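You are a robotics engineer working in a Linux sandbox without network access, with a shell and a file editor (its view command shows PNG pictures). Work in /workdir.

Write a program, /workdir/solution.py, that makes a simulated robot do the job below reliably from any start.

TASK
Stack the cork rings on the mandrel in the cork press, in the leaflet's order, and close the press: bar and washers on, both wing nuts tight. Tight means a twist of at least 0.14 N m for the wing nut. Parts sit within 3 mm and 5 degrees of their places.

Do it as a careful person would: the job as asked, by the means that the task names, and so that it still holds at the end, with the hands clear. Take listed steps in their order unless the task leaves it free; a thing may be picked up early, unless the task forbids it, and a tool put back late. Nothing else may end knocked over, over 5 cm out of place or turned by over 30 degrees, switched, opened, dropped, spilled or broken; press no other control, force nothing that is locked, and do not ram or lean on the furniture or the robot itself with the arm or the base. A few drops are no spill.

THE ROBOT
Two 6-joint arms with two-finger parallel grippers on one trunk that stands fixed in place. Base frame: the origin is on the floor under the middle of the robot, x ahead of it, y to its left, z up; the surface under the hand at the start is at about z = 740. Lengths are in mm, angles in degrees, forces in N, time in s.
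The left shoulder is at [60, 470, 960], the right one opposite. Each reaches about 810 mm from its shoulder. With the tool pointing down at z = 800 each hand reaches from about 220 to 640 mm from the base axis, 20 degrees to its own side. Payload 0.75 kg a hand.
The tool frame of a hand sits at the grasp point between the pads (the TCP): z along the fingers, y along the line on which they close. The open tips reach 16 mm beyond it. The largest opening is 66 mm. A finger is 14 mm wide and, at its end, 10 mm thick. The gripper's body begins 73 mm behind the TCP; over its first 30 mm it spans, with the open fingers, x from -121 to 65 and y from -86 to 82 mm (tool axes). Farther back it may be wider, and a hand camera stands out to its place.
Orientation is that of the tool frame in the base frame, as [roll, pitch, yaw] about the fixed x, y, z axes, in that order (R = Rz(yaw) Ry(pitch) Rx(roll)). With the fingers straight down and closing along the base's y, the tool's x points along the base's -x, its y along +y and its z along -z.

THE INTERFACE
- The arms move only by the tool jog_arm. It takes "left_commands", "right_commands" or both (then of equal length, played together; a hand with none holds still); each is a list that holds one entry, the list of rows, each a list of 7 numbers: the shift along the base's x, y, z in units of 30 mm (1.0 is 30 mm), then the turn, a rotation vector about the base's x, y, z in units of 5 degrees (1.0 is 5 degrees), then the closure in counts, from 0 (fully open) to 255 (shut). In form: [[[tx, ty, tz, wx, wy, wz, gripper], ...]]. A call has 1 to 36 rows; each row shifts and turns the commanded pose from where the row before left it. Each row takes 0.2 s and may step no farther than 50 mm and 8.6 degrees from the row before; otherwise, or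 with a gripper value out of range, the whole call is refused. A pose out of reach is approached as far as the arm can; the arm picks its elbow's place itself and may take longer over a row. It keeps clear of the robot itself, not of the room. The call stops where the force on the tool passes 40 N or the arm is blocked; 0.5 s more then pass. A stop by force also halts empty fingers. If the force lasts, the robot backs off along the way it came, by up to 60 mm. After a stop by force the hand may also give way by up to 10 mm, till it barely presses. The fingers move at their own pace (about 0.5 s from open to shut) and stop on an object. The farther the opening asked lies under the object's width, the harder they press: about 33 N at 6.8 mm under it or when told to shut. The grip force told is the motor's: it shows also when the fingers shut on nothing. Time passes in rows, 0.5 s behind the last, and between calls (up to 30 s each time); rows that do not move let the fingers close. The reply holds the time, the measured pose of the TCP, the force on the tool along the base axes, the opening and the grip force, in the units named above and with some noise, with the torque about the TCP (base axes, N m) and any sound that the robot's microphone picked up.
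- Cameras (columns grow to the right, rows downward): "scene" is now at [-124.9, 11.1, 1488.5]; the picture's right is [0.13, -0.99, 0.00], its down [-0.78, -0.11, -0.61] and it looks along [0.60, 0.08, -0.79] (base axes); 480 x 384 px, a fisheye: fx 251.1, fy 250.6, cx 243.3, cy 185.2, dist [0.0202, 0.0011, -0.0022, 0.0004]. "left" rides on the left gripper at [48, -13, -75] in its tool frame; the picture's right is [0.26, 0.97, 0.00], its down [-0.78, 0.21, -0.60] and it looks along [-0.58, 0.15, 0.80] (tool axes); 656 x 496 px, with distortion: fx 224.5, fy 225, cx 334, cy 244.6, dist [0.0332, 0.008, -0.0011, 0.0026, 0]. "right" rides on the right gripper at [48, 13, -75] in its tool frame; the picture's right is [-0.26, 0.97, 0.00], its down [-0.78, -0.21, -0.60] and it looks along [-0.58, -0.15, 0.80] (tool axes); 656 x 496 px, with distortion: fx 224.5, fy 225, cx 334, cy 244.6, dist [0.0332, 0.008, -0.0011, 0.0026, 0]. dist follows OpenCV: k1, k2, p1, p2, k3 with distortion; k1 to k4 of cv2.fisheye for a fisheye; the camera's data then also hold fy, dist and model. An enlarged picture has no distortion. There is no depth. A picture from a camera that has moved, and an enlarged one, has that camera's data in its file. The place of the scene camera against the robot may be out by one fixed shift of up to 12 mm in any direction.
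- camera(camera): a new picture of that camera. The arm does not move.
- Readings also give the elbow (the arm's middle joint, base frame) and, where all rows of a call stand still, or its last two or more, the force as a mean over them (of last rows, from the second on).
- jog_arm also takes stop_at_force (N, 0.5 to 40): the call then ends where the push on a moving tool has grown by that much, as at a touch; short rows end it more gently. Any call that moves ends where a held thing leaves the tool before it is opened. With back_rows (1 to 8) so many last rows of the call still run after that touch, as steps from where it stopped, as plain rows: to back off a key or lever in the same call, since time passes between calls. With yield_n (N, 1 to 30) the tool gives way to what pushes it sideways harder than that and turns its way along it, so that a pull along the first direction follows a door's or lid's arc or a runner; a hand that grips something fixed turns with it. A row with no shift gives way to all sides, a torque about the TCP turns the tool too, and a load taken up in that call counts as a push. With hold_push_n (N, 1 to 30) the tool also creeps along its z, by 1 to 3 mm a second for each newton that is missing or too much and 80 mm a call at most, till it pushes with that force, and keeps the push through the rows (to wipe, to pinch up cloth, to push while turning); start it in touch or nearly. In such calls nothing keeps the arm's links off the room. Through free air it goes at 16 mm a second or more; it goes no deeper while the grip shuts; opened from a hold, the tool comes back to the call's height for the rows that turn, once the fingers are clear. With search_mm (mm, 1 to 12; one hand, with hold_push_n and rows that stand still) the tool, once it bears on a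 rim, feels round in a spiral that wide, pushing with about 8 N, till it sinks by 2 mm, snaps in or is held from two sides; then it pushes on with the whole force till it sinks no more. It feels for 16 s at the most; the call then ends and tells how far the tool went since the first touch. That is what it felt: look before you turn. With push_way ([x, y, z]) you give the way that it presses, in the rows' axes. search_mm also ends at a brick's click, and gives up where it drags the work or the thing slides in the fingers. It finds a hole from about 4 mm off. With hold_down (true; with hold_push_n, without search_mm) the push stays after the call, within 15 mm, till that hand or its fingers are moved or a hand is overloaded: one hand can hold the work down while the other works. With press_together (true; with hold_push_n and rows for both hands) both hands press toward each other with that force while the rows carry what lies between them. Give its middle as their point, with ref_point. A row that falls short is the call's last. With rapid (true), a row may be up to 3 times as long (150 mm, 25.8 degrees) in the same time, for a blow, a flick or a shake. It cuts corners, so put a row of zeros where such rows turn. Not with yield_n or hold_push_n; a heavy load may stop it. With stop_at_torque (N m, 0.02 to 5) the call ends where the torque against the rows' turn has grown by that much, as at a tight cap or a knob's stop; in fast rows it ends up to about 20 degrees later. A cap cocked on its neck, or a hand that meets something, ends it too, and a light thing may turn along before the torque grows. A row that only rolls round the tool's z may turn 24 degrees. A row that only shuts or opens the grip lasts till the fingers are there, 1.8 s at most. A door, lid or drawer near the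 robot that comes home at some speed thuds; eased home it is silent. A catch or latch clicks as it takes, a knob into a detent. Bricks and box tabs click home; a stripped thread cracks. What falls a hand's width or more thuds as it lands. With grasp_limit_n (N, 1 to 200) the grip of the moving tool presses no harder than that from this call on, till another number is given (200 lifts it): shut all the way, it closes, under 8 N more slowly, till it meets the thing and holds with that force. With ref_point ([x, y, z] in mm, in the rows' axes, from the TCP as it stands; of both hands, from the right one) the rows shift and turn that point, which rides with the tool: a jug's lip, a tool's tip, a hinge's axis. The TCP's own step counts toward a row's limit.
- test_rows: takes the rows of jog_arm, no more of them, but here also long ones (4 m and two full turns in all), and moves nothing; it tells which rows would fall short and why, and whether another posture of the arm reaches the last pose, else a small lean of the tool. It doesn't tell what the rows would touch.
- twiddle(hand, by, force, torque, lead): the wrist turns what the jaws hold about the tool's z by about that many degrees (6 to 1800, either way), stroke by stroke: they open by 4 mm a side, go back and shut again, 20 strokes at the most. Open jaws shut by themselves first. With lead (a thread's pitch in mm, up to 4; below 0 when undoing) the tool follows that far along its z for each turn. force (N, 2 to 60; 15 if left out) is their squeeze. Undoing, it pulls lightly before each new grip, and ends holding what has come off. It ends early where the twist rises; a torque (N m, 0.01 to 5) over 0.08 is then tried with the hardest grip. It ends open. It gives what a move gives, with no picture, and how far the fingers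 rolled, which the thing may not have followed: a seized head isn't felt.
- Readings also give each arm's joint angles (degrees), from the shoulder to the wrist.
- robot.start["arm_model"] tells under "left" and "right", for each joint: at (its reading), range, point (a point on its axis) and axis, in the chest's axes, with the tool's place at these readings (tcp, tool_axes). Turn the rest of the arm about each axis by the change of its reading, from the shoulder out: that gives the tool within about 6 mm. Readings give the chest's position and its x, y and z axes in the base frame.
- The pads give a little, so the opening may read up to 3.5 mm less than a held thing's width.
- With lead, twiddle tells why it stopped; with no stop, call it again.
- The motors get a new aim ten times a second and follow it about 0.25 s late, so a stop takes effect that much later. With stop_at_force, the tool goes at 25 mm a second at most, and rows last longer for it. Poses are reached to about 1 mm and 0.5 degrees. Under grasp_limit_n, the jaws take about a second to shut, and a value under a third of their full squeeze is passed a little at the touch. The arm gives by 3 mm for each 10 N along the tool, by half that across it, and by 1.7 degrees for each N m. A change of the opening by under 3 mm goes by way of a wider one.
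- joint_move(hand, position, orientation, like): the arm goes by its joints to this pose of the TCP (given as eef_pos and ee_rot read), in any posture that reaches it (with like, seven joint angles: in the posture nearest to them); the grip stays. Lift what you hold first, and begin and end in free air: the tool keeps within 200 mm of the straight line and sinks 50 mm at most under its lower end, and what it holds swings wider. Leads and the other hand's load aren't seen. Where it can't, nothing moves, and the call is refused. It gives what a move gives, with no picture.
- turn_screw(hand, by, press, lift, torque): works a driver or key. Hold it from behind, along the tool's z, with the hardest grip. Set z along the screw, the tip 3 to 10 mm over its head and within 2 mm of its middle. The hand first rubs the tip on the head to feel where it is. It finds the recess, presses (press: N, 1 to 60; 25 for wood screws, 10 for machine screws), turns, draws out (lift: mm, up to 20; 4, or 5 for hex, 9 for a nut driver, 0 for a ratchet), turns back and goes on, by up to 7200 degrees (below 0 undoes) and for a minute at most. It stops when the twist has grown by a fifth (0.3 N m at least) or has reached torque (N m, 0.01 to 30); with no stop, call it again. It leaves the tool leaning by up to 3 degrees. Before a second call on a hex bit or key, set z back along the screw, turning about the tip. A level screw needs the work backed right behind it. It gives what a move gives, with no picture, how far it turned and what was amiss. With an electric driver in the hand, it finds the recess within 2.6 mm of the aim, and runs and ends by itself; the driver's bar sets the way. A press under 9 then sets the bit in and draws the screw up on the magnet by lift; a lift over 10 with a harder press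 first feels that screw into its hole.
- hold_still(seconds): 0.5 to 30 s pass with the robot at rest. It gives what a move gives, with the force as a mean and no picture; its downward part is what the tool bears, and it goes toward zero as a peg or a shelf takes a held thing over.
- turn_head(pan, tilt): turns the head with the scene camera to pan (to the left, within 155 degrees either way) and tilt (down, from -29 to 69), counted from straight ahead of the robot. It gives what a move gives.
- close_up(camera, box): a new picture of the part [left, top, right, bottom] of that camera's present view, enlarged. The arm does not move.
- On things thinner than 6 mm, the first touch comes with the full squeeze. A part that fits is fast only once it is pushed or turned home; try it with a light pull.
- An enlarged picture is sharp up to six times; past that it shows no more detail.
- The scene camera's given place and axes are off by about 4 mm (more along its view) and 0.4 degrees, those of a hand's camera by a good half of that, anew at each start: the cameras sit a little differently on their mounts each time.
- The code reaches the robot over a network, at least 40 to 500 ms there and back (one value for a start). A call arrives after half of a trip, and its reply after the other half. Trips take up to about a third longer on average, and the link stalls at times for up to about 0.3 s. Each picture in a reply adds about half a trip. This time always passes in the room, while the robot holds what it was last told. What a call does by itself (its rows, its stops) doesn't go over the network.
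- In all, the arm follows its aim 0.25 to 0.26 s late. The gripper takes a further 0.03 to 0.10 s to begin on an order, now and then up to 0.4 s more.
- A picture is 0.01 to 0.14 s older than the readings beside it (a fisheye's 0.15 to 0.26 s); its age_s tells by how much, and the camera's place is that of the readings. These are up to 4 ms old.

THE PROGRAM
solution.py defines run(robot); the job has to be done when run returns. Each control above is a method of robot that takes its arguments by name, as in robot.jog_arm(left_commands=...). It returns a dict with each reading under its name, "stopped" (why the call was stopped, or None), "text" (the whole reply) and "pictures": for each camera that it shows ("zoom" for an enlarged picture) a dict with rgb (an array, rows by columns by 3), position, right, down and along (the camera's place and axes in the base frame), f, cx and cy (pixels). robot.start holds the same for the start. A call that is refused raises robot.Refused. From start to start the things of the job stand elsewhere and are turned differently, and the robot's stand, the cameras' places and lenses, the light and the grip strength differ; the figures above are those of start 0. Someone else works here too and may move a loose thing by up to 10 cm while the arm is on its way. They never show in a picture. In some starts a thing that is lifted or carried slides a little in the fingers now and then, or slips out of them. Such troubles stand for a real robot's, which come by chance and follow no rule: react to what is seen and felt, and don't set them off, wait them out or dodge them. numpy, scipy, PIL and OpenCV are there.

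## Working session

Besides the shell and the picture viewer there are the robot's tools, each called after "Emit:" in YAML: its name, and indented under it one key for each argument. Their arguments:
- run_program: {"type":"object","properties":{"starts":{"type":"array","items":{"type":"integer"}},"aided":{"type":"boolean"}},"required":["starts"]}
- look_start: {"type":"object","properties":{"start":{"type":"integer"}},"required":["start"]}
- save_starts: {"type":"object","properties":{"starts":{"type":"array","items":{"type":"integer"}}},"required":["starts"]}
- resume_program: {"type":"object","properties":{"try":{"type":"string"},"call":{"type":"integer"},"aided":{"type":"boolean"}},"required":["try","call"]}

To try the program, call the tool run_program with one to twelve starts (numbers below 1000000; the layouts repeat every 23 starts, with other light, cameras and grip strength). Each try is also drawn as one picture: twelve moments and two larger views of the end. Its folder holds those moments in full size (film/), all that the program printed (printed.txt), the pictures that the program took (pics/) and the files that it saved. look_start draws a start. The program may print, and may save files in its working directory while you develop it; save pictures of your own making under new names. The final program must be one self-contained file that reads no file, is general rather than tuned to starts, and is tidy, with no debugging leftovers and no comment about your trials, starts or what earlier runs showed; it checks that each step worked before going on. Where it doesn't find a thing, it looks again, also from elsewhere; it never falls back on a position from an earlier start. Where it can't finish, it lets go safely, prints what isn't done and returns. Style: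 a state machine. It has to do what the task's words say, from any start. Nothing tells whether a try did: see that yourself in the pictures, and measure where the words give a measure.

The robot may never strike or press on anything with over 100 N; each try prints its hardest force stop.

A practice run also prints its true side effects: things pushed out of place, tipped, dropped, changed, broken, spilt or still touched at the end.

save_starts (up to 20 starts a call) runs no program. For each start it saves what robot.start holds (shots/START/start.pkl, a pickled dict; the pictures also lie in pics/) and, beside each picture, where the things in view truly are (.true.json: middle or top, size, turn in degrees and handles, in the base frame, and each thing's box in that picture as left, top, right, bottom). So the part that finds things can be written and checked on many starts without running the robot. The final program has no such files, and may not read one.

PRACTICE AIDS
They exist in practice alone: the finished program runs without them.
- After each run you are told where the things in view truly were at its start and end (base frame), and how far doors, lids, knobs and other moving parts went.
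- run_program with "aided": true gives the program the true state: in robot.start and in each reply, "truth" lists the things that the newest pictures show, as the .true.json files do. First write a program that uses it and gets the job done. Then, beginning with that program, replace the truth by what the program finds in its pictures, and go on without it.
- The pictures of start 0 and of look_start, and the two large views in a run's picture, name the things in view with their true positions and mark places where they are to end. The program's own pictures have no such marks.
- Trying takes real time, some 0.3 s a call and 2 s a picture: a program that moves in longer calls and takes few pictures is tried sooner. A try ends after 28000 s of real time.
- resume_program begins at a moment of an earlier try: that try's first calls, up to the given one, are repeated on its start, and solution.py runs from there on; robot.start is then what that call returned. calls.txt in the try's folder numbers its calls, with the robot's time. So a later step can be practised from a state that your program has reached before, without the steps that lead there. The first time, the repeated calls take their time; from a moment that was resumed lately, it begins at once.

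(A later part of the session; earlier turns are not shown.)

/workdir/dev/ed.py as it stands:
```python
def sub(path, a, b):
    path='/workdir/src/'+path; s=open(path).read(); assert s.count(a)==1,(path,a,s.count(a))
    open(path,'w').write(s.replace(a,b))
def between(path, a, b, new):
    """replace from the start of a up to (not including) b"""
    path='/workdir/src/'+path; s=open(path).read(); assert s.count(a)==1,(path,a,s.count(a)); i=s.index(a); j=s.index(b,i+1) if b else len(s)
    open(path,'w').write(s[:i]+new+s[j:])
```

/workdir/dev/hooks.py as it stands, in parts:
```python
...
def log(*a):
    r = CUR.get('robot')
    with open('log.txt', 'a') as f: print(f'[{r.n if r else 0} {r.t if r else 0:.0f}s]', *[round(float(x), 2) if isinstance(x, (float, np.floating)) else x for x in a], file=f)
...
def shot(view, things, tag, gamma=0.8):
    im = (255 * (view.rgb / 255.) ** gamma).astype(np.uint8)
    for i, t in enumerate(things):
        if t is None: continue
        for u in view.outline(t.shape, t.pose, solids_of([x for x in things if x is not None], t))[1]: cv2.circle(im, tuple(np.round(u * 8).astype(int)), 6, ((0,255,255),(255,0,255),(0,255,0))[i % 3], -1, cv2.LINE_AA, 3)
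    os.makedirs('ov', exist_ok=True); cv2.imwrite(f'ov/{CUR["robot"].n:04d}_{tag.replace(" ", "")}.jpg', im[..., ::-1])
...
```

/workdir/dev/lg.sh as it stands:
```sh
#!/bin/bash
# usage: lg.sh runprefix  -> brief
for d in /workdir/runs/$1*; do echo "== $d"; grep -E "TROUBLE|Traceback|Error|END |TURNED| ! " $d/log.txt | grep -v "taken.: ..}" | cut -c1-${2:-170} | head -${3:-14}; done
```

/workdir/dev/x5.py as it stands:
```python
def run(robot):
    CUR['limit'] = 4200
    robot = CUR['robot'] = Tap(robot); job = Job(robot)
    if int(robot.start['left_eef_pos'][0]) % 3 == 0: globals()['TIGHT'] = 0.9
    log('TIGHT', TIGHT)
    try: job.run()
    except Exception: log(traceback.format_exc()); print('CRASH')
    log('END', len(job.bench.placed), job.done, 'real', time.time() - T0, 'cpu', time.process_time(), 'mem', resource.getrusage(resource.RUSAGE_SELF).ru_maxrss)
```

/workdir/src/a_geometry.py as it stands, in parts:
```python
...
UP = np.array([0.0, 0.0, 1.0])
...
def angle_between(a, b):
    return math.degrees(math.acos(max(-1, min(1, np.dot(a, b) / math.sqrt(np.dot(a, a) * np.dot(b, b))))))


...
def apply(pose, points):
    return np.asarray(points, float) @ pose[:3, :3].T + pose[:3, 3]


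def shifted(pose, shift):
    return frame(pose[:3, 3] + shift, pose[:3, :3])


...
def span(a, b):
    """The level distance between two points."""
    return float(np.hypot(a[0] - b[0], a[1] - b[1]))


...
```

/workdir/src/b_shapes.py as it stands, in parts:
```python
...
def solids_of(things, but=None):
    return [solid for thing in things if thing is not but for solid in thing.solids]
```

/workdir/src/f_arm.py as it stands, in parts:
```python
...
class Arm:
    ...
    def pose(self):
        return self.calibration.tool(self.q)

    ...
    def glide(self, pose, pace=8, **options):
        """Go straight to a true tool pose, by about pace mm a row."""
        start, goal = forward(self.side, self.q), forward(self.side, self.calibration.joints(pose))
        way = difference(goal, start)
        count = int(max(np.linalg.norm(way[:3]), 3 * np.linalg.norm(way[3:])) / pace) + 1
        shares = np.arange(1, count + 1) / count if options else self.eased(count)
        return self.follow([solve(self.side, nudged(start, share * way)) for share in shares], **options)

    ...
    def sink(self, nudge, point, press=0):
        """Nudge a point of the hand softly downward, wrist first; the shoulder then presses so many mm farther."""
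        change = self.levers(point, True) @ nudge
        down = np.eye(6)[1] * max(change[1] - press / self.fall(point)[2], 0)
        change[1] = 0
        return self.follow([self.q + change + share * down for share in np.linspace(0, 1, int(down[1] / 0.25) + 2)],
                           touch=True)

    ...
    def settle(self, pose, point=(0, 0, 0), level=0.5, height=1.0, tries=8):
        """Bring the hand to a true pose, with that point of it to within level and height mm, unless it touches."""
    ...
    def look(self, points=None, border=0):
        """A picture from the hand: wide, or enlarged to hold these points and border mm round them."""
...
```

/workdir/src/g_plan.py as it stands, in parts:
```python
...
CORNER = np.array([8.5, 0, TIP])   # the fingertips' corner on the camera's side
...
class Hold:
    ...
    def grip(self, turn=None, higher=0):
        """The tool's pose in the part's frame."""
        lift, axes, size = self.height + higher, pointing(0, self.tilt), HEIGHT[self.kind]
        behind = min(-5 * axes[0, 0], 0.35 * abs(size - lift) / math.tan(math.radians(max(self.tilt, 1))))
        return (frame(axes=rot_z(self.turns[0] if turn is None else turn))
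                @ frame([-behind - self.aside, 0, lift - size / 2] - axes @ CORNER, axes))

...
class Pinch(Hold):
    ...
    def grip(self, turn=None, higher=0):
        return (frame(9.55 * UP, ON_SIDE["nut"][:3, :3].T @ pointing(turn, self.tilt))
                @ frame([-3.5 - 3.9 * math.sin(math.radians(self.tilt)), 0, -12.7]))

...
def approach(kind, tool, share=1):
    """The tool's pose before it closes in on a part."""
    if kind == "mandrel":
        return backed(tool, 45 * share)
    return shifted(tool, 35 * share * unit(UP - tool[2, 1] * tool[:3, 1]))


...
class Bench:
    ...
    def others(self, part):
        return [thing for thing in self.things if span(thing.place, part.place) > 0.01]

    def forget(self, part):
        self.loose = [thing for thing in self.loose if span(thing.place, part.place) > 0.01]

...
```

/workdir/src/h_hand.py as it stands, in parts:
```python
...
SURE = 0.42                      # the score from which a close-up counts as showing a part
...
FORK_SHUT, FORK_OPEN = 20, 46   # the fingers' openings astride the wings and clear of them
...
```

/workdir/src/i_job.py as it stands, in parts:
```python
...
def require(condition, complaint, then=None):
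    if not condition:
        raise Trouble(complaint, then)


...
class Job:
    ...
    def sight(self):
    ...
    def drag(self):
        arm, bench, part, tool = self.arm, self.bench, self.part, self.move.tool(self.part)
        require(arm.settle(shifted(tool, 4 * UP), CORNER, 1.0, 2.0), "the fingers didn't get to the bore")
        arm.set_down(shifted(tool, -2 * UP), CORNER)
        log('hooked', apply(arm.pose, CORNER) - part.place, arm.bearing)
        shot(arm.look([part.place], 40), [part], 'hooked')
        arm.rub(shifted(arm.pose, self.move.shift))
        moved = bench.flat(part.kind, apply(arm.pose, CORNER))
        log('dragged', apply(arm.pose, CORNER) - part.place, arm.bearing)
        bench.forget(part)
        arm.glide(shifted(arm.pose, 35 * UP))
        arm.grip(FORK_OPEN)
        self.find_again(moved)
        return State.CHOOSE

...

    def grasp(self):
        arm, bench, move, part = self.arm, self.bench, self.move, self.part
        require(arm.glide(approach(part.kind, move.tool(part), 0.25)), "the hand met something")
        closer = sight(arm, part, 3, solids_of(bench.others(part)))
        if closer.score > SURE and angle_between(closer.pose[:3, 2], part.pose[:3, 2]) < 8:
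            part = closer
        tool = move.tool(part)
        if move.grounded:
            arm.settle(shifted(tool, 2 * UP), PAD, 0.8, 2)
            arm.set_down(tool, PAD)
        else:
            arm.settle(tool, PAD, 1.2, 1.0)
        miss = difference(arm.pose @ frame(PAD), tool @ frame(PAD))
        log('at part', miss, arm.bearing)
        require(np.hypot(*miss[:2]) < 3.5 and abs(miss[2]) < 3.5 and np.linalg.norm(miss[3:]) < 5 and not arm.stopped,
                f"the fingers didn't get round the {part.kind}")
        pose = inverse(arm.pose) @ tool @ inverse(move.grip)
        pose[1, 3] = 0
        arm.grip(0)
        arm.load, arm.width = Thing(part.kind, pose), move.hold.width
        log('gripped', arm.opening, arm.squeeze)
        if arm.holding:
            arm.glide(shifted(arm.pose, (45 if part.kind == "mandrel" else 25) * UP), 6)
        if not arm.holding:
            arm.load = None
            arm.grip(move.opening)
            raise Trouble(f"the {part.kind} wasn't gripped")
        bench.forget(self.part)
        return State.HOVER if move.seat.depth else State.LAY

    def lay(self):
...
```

View /workdir/pics/a.jpg

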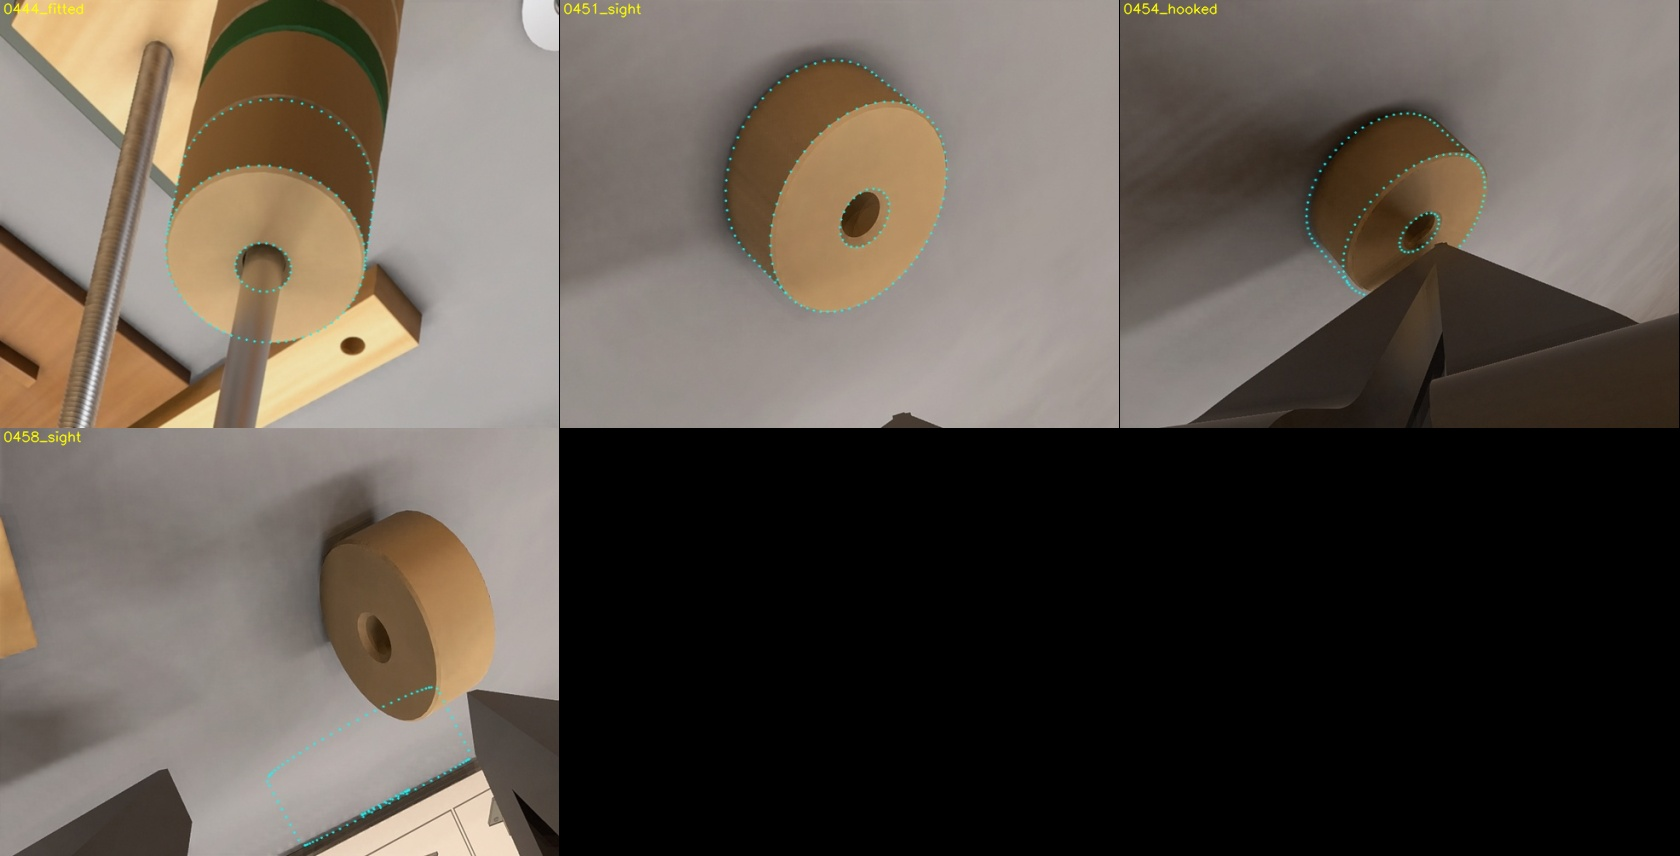

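```bash
cd /workdir/dev; python3 - <<'E'
from ed import *
J='i_job.py'
between(J,'''        arm, bench, part, tool = self.arm, self.bench, self.part, self.move.tool(self.part)''','''        shot(arm.look([part.place], 40), [part], 'hooked')''','''        arm, bench, part = self.arm, self.bench, self.close_in()
        tool = self.move.tool(part)
        arm.settle(shifted(tool, 4 * UP), CORNER, 0.7, 1.5)
        arm.sink(np.r_[apply(tool, CORNER) - apply(arm.pose, CORNER) - UP, 0, 0, 0], CORNER)
        if span(apply(arm.pose, CORNER), apply(tool, CORNER)) < 3 and arm.bearing < arm.FREE:
            arm.sink(np.zeros(6), CORNER, 5)
        miss = apply(arm.pose, CORNER) - apply(tool, CORNER)
        log('hooked', miss, arm.bearing)
        require(np.hypot(*miss[:2]) < 3.2 and miss[2] < 1.5, "the fingers didn't get into the bore")
''')
sub(J,'''        bench.forget(part)
        arm.glide(shifted(arm.pose, 35 * UP))
        arm.grip(FORK_OPEN)''','''        bench.forget(self.part)
        arm.glide(shifted(arm.pose, 35 * UP))
        arm.grip(FORK_OPEN)''')
between(J,'''    def grasp(self):''','''        tool = move.tool(part)
        if move.grounded''','''    def close_in(self):
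        """Bring the fingers close to the part; gives the part as it is seen from there."""
        arm, part = self.arm, self.part
        require(arm.glide(approach(part.kind, self.move.tool(part), 0.25)), "the hand met something")
        closer = sight(arm, part, 3, solids_of(self.bench.others(part)))
        return closer if closer.score > SURE and angle_between(closer.pose[:3, 2], part.pose[:3, 2]) < 8 else part

    def grasp(self):
        arm, bench, move, part = self.arm, self.bench, self.move, self.close_in()
''')
E
./mk.sh hooks.py x5.py
cat > mem.sh <<'E'
#!/bin/bash
# memory log while a batch runs
for i in $(seq 1 ${1:-200}); do echo "$(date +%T) $(free -m | awk 'NR==2{print $3,$6,$7}') | $(ps -eo rss --sort=-rss | sed -n 2,13p | awk '{printf "%d ",$1/1024}')"; sleep 20; done > /tmp/mem.txt
E
chmod +x mem.sh; nohup setsid ./mem.sh 170 >/dev/null 2>&1 &
```

```text
2722 /workdir/solution.py
```

Emit:
run_program:
  starts: [23,26,35,39,42]

```text
start 23: the program ran to its end; ended at 2182 s after 1403 calls; force stops 0; side effects: none; picture: runs/031_start23/film.png
truly, at the start (base frame, mm): burl cork ring middle [622.0, 222.0, 746.0], turned -25.0 degrees; burl cork ring middle [436.0, 211.0, 754.0], turned -26.0 degrees; trim cork ring middle [620.0, 23.0, 743.0], turned 71.0 degrees; plain cork ring middle [480.0, 349.0, 754.0], turned -119.0 degrees; plain cork ring middle [328.0, 322.0, 746.0], turned 160.0 degrees; plain cork ring middle [387.0, 113.0, 746.0], turned 162.0 degrees; trim cork ring middle [307.0, 109.0, 743.0], turned 124.0 degrees; plain cork ring middle [523.0, 285.0, 754.0], turned 92.0 degrees; plain cork ring middle [370.0, 253.0, 753.0], turned 113.0 degrees; plain cork ring middle [596.0, -93.0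, 746.0], turned 133.0 degrees; trim cork ring middle [706.0, 246.0, 743.0], turned 91.0 degrees; burl cork ring middle [513.0, 499.0, 746.0], turned 70.0 degrees; steel mandrel middle [499.0, -281.0, 836.0], turned 86.0 degrees; press bar middle [319.0, -30.0, 747.0], turned 57.0 degrees; wide washer middle [475.0, -148.0, 756.0], turned -42.0 degrees; wide washer middle [593.0, -204.0, 741.0], turned -34.0 degrees
truly, at the end (base frame, mm): burl cork ring middle [475.0, 20.0, 789.0], turned -36.0 degrees; burl cork ring middle [475.0, 20.0, 776.0], turned -47.0 degrees; trim cork ring middle [475.0, 20.0, 887.0], turned 109.0 degrees; plain cork ring middle [475.0, 20.0, 808.0], turned -28.0 degrees; plain cork ring middle [475.0, 20.0, 865.0], turned -133.0 degrees; plain cork ring middle [475.0, 20.0, 833.0], turned 86.0 degrees; trim cork ring middle [475.0, 20.0, 843.0], turned -170.0 degrees; plain cork ring middle [475.0, 20.0, 821.0], turned 178.0 degrees; plain cork ring middle [475.0, 20.0, 852.0], turned -113.0 degrees; plain cork ring middle [475.0, 20.0, 877.0], turned 146.0 degrees; trim cork ring middle [475.0, 20.0, 798.0], turned 92.0 degrees; burl cork ring middle [475.0, 20.0, 896.0], turned -49.0 degrees; steel mandrel middle [475.0, 20.0, 832.0], turned 147.0 degrees; press bar middle [475.0, 19.0, 909.0], turned 90.0 degrees; wide washer middle [475.0, 77.0, 917.0], turned 84.0 degrees; wide washer middle [475.0, -39.0, 917.0], turned -12.0 degrees
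The press is stacked and closed.

start 26: the program ran to its end; ended at 2313 s after 1368 calls; force stops 2, the hardest at 40 N; side effects: none; picture: runs/031_start26/film.png
truly, at the start (base frame, mm): burl cork ring middle [270.0, 284.0, 746.0], turned 37.0 degrees; burl cork ring middle [327.0, 403.0, 746.0], turned 67.0 degrees; trim cork ring middle [394.0, 183.0, 751.0], turned 144.0 degrees; plain cork ring middle [460.0, 155.0, 754.0], turned 91.0 degrees; plain cork ring middle [550.0, 66.0, 746.0], turned -17.0 degrees; plain cork ring middle [327.0, 41.0, 746.0], turned -174.0 degrees; trim cork ring middle [533.0, 127.0, 748.0], turned -138.0 degrees; plain cork ring middle [623.0, 373.0, 746.0], turned -112.0 degrees; plain cork ring middle [269.0, 60.0, 746.0], turned -109.0 degrees; plain cork ring middle [594.0, 247.0, 746.0], turned 85.0 degrees; trim cork ring middle [472.0, 42.0, 746.0], turned -105.0 degrees; burl cork ring middle [274.0, 220.0, 746.0], turned 112.0 degrees; steel mandrel middle [512.0, -360.0, 836.0], turned 93.0 degrees; press bar middle [523.0, -463.0, 747.0], turned -28.0 degrees; wide washer middle [288.0, -60.0, 741.0], turned 60.0 degrees; wide washer middle [423.0, -417.0, 741.0], turned 20.0 degrees
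truly, at the end (base frame, mm): burl cork ring middle [426.0, -30.0, 896.0], turned 119.0 degrees; burl cork ring middle [425.0, -30.0, 776.0], turned -177.0 degrees; trim cork ring middle [425.0, -30.0, 798.0], turned -88.0 degrees; plain cork ring middle [426.0, -30.0, 865.0], turned 22.0 degrees; plain cork ring middle [426.0, -30.0, 877.0], turned -33.0 degrees; plain cork ring middle [426.0, -30.0, 808.0], turned 164.0 degrees; trim cork ring middle [426.0, -30.0, 842.0], turned 158.0 degrees; plain cork ring middle [426.0, -30.0, 833.0], turned -151.0 degrees; plain cork ring middle [426.0, -30.0, 820.0], turned -151.0 degrees; plain cork ring middle [426.0, -30.0, 852.0], turned 68.0 degrees; trim cork ring middle [426.0, -30.0, 887.0], turned -68.0 degrees; burl cork ring middle [425.0, -30.0, 789.0], turned 30.0 degrees; steel mandrel middle [425.0, -30.0, 832.0], turned 150.0 degrees; press bar middle [425.0, -31.0, 909.0], turned 89.0 degrees; wide washer middle [425.0, -88.0, 917.0], turned 51.0 degrees; wide washer middle [425.0, 27.0, 917.0], turned -31.0 degrees
The press is stacked and closed.

start 35: the program ran to its end; ended at 1500 s after 604 calls; force stops 1, the hardest at 40 N; side effects: none; picture: runs/031_start35/film.png
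truly, at the start (base frame, mm): burl cork ring middle [341.0, 321.0, 746.0], turned 152.0 degrees; burl cork ring middle [554.0, 128.0, 746.0], turned -33.0 degrees; trim cork ring middle [368.0, 3.0, 743.0], turned -59.0 degrees; plain cork ring middle [354.0, 140.0, 746.0], turned -20.0 degrees; plain cork ring middle [530.0, 331.0, 759.0], turned 157.0 degrees; plain cork ring middle [581.0, 36.0, 746.0], turned 135.0 degrees; trim cork ring middle [489.0, 243.0, 751.0], turned 100.0 degrees; plain cork ring middle [700.0, 408.0, 746.0], turned 125.0 degrees; plain cork ring middle [436.0, 220.0, 758.0], turned 91.0 degrees; plain cork ring middle [644.0, 210.0, 746.0], turned -170.0 degrees; trim cork ring middle [331.0, 221.0, 743.0], turned 134.0 degrees; burl cork ring middle [329.0, -72.0, 746.0], turned 16.0 degrees; steel mandrel middle [633.0, -313.0, 836.0], turned 85.0 degrees; press bar middle [614.0, -192.0, 763.0], turned -109.0 degrees; wide washer middle [363.0, -388.0, 741.0], turned 40.0 degrees; wide washer middle [549.0, -241.0, 749.0], turned -89.0 degrees
truly, at the end (base frame, mm): burl cork ring middle [474.0, 21.0, 896.0], turned 32.0 degrees; burl cork ring middle [475.0, 20.0, 789.0], turned 41.0 degrees; trim cork ring middle [475.0, 20.0, 886.0], turned -97.0 degrees; plain cork ring middle [475.0, 20.0, 820.0], turned -81.0 degrees; plain cork ring middle [475.0, 20.0, 864.0], turned -130.0 degrees; plain cork ring middle [475.0, 20.0, 877.0], turned 132.0 degrees; trim cork ring middle [475.0, 20.0, 842.0], turned 119.0 degrees; plain cork ring middle [475.0, 20.0, 852.0], turned 56.0 degrees; plain cork ring middle [475.0, 20.0, 808.0], turned 47.0 degrees; plain cork ring middle [475.0, 20.0, 833.0], turned 152.0 degrees;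 trim cork ring middle [475.0, 20.0, 798.0], turned 6.0 degrees; burl cork ring middle [475.0, 20.0, 776.0], turned 121.0 degrees; steel mandrel middle [475.0, 20.0, 832.0], turned 120.0 degrees; press bar middle [475.0, 20.0, 909.0], turned -90.0 degrees; wide washer middle [365.0, -388.0, 741.0], turned 58.0 degrees; wide washer middle [475.0, -37.0, 917.0], turned -27.0 degrees
Not done: washer, nut, nut, tightening the wing nuts (there is nowhere to lay the washer).

start 39: the program ran to its end; ended at 2844 s after 1563 calls; force stops 1, the hardest at 40 N; side effects: none; picture: runs/031_start39/film.png
truly, at the start (base frame, mm): burl cork ring middle [295.0, 317.0, 746.0], turned -100.0 degrees; burl cork ring middle [485.0, 139.0, 759.0], turned 92.0 degrees; trim cork ring middle [578.0, 297.0, 743.0], turned 179.0 degrees; plain cork ring middle [408.0, 223.0, 758.0], turned 156.0 degrees; plain cork ring middle [581.0, -108.0, 746.0], turned 14.0 degrees; plain cork ring middle [286.0, 190.0, 746.0], turned 145.0 degrees; trim cork ring middle [466.0, 429.0, 743.0], turned 89.0 degrees; plain cork ring middle [520.0, 50.0, 746.0], turned 19.0 degrees; plain cork ring middle [293.0, -69.0, 746.0], turned 39.0 degrees; plain cork ring middle [313.0, 82.0, 746.0], turned -19.0 degrees; trim cork ring middle [453.0, 79.0, 746.0], turned 16.0 degrees; burl cork ring middle [346.0, 447.0, 746.0], turned -31.0 degrees; steel mandrel middle [491.0, -370.0, 836.0], turned 90.0 degrees; press bar middle [385.0, -198.0, 756.0], turned -30.0 degrees; wide washer middle [499.0, -13.0, 741.0], turned -21.0 degrees; wide washer middle [296.0, -5.0, 741.0], turned -13.0 degrees
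truly, at the end (base frame, mm): burl cork ring middle [425.0, -31.0, 896.0], turned -11.0 degrees; burl cork ring middle [425.0, -30.0, 776.0], turned 173.0 degrees; trim cork ring middle [425.0, -30.0, 798.0], turned 144.0 degrees; plain cork ring middle [425.0, -31.0, 864.0], turned -122.0 degrees; plain cork ring middle [425.0, -30.0, 820.0], turned -55.0 degrees; plain cork ring middle [425.0, -31.0, 852.0], turned -139.0 degrees; trim cork ring middle [425.0, -31.0, 842.0], turned -52.0 degrees; plain cork ring middle [425.0, -31.0, 877.0], turned 28.0 degrees; plain cork ring middle [425.0, -30.0, 808.0], turned -1.0 degrees; plain cork ring middle [425.0, -31.0, 833.0], turned -28.0 degrees; trim cork ring middle [425.0, -31.0, 886.0], turned 28.0 degrees; burl cork ring middle [425.0, -30.0, 789.0], turned 90.0 degrees; steel mandrel middle [425.0, -30.0, 832.0], turned -1.0 degrees; press bar middle [425.0, -31.0, 909.0], turned -91.0 degrees; wide washer middle [425.0, 28.0, 917.0], turned -28.0 degrees; wide washer middle [425.0, -88.0, 917.0], turned -35.0 degrees
The press is stacked and closed.

start 42: the program ran to its end; ended at 1646 s after 787 calls; force stops 0; side effects: none; picture: runs/031_start42/film.png
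truly, at the start (base frame, mm): burl cork ring middle [321.0, 280.0, 746.0], turned -89.0 degrees; burl cork ring middle [681.0, 189.0, 746.0], turned 56.0 degrees; trim cork ring middle [425.0, -43.0, 746.0], turned 83.0 degrees; plain cork ring middle [315.0, 202.0, 746.0], turned -157.0 degrees; plain cork ring middle [621.0, -95.0, 746.0], turned 74.0 degrees; plain cork ring middle [430.0, 387.0, 746.0], turned -93.0 degrees; trim cork ring middle [531.0, 292.0, 756.0], turned 146.0 degrees; plain cork ring middle [612.0, -33.0, 746.0], turned -136.0 degrees; plain cork ring middle [565.0, 126.0, 754.0], turned 81.0 degrees; plain cork ring middle [309.0, -39.0, 746.0], turned 169.0 degrees; trim cork ring middle [552.0, 21.0, 743.0], turned 90.0 degrees; burl cork ring middle [453.0, 97.0, 758.0], turned -35.0 degrees; steel mandrel middle [541.0, -420.0, 836.0], turned 90.0 degrees; press bar middle [593.0, -227.0, 747.0], turned -90.0 degrees; wide washer middle [546.0, -69.0, 741.0], turned -7.0 degrees; wide washer middle [345.0, -131.0, 741.0], turned -56.0 degrees
truly, at the end (base frame, mm): burl cork ring middle [475.0, -80.0, 789.0], turned -34.0 degrees; burl cork ring middle [476.0, -79.0, 896.0], turned 0.0 degrees; trim cork ring middle [475.0, -80.0, 798.0], turned 58.0 degrees; plain cork ring middle [475.0, -80.0, 833.0], turned 135.0 degrees; plain cork ring middle [475.0, -80.0, 820.0], turned 22.0 degrees; plain cork ring middle [475.0, -80.0, 852.0], turned -57.0 degrees; trim cork ring middle [475.0, -80.0, 842.0], turned 1.0 degrees; plain cork ring middle [476.0, -80.0, 877.0], turned 158.0 degrees; plain cork ring middle [475.0, -80.0, 864.0], turned 105.0 degrees; plain cork ring middle [475.0, -80.0, 808.0], turned 163.0 degrees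; trim cork ring middle [476.0, -79.0, 886.0], turned 107.0 degrees; burl cork ring middle [475.0, -80.0, 776.0], turned -78.0 degrees; steel mandrel middle [475.0, -80.0, 832.0], turned 150.0 degrees; press bar middle [475.0, -80.0, 909.0], turned -90.0 degrees; wide washer middle [540.0, -67.0, 741.0], turned -9.0 degrees; wide washer middle [475.0, -138.0, 917.0], turned -77.0 degrees
Not done: washer, nut, nut, tightening the wing nuts (there is no way to take the washer).
```

```bash
cd /workdir; awk 'NR%12==3' /tmp/mem.txt | head -14; dev/lg.sh 031 150 16
```

```text
== /workdir/runs/031_start23
[564 998s] TROUBLE the washer wasn't gripped
[570 1004s] TROUBLE the washer isn't where it was seen
[598 1059s]    ! jog_arm {'stopped': 'stopped in row 10 (left hand): the held thing left the tool; the commanded pose is now the measured one', 'heard
[598 1059s] TROUBLE the hand couldn't get there
[645 1165s] TROUBLE the nut lies otherwise than it seemed
[651 1185s] TROUBLE the nut isn't where it was seen
[1403 2182s] END 18 True real 3194.74 cpu 386.85 mem 346156
== /workdir/runs/031_start26
[112 252s] TROUBLE the burl isn't where it was seen
[419 858s]    ! jog_arm {'stopped': 'stopped in row 8 (left hand): the force on the tool passed its limit at 40 N (the readings are from after the sto
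[430 878s] TROUBLE the fingers didn't get round the red
[531 1052s]    ! jog_arm {'stopped': 'stopped in row 1 (right hand): the force on the tool passed its limit at 40 N (the readings are from after the s
[608 1198s] TROUBLE the nut isn't where it was seen
[1262 2160s]    ! jog_arm {'stopped': 'stopped in row 3 (right hand): the held thing left the tool; the commanded pose is now the measured one', 'stop
[1313 2228s]    ! jog_arm {'stopped': 'stopped in row 1 (left hand): the held thing left the tool; the commanded pose is now the measured one', 'stopp
[1368 2313s] END 18 True real 3351.32 cpu 287.89 mem 335008
== /workdir/runs/031_start35
[161 312s]    ! jog_arm {'stopped': 'stopped in row 7 (left hand): the held thing left the tool; the commanded pose is now the measured one', 'stopped
[162 314s] TROUBLE the red wasn't gripped
[167 321s] TROUBLE the red isn't where it was seen
[540 960s]    ! jog_arm {'stopped': 'stopped in row 1 (right hand): the force on the tool passed its limit at 40 N (the readings are from after the st
[541 962s] TROUBLE the washer wasn't gripped
[558 992s] TROUBLE there is nowhere to lay the washer
[560 1009s] TROUBLE there is nowhere to lay the washer
[562 1025s] TROUBLE there is nowhere to lay the washer
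[564 1042s] TROUBLE there is nowhere to lay the washer
[566 1060s] TROUBLE there is nowhere to lay the washer
[568 1076s] TROUBLE there is nowhere to lay the washer
[570 1092s] TROUBLE there is nowhere to lay the washer
[572 1110s] TROUBLE there is nowhere to lay the washer
[574 1128s] TROUBLE there is nowhere to lay the washer
[576 1146s] TROUBLE there is nowhere to lay the washer
[577 1146s] TROUBLE there is nowhere to lay the washer
== /workdir/runs/031_start39
[164 367s] TROUBLE the red didn't go on
[210 457s] TROUBLE the plain didn't go on
[222 475s] TROUBLE the plain didn't go on
[233 491s] TROUBLE the plain didn't go on
[244 507s] TROUBLE the plain didn't go on
[263 539s] TROUBLE the plain isn't where it was seen
[406 827s]    ! jog_arm {'heard': 'thud'}
[528 1036s] TROUBLE the bar lies otherwise than it seemed
[543 1070s]    ! jog_arm {'stopped': 'stopped in row 8 (right hand): the held thing left the tool; the commanded pose is now the measured one', 'stopp
[543 1070s] TROUBLE the hand couldn't get there
[627 1266s] TROUBLE the fingers didn't get into the bore
[637 1310s] TROUBLE the fingers didn't get into the bore
[707 1474s] TROUBLE the nut lies otherwise than it seemed
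[746 1563s] TROUBLE the fingers didn't get round the nut
[762 1591s] TROUBLE the fingers didn't get round the nut
[773 1610s]    ! jog_arm {'stopped': 'stopped in row 1 (right hand): the force on the tool passed its limit at 40 N (the readings are from after the s
== /workdir/runs/031_start42
[195 378s] TROUBLE the plain isn't where it was seen
[550 1023s] TROUBLE the burl didn't go on
[635 1178s] TROUBLE the fingers didn't get into the bore
[648 1220s] TROUBLE the fingers didn't get into the bore
[661 1263s] TROUBLE the fingers didn't get into the bore
[662 1265s] TROUBLE there is no way to take the washer
[677 1300s] TROUBLE there is no way to take the washer
[687 1300s] TROUBLE there is no way to take the washer
[697 1300s] TROUBLE there is no way to take the washer
[707 1300s] TROUBLE there is no way to take the washer
[717 1300s] TROUBLE there is no way to take the washer
[727 1300s] TROUBLE there is no way to take the washer
[737 1300s] TROUBLE there is no way to take the washer
[747 1300s] TROUBLE there is no way to take the washer
[757 1300s] TROUBLE there is no way to take the washer
[767 1300s] TROUBLE there is no way to take the washerawk: fatal: cannot open file `/tmp/mem.txt' for reading: No such file or directory
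```

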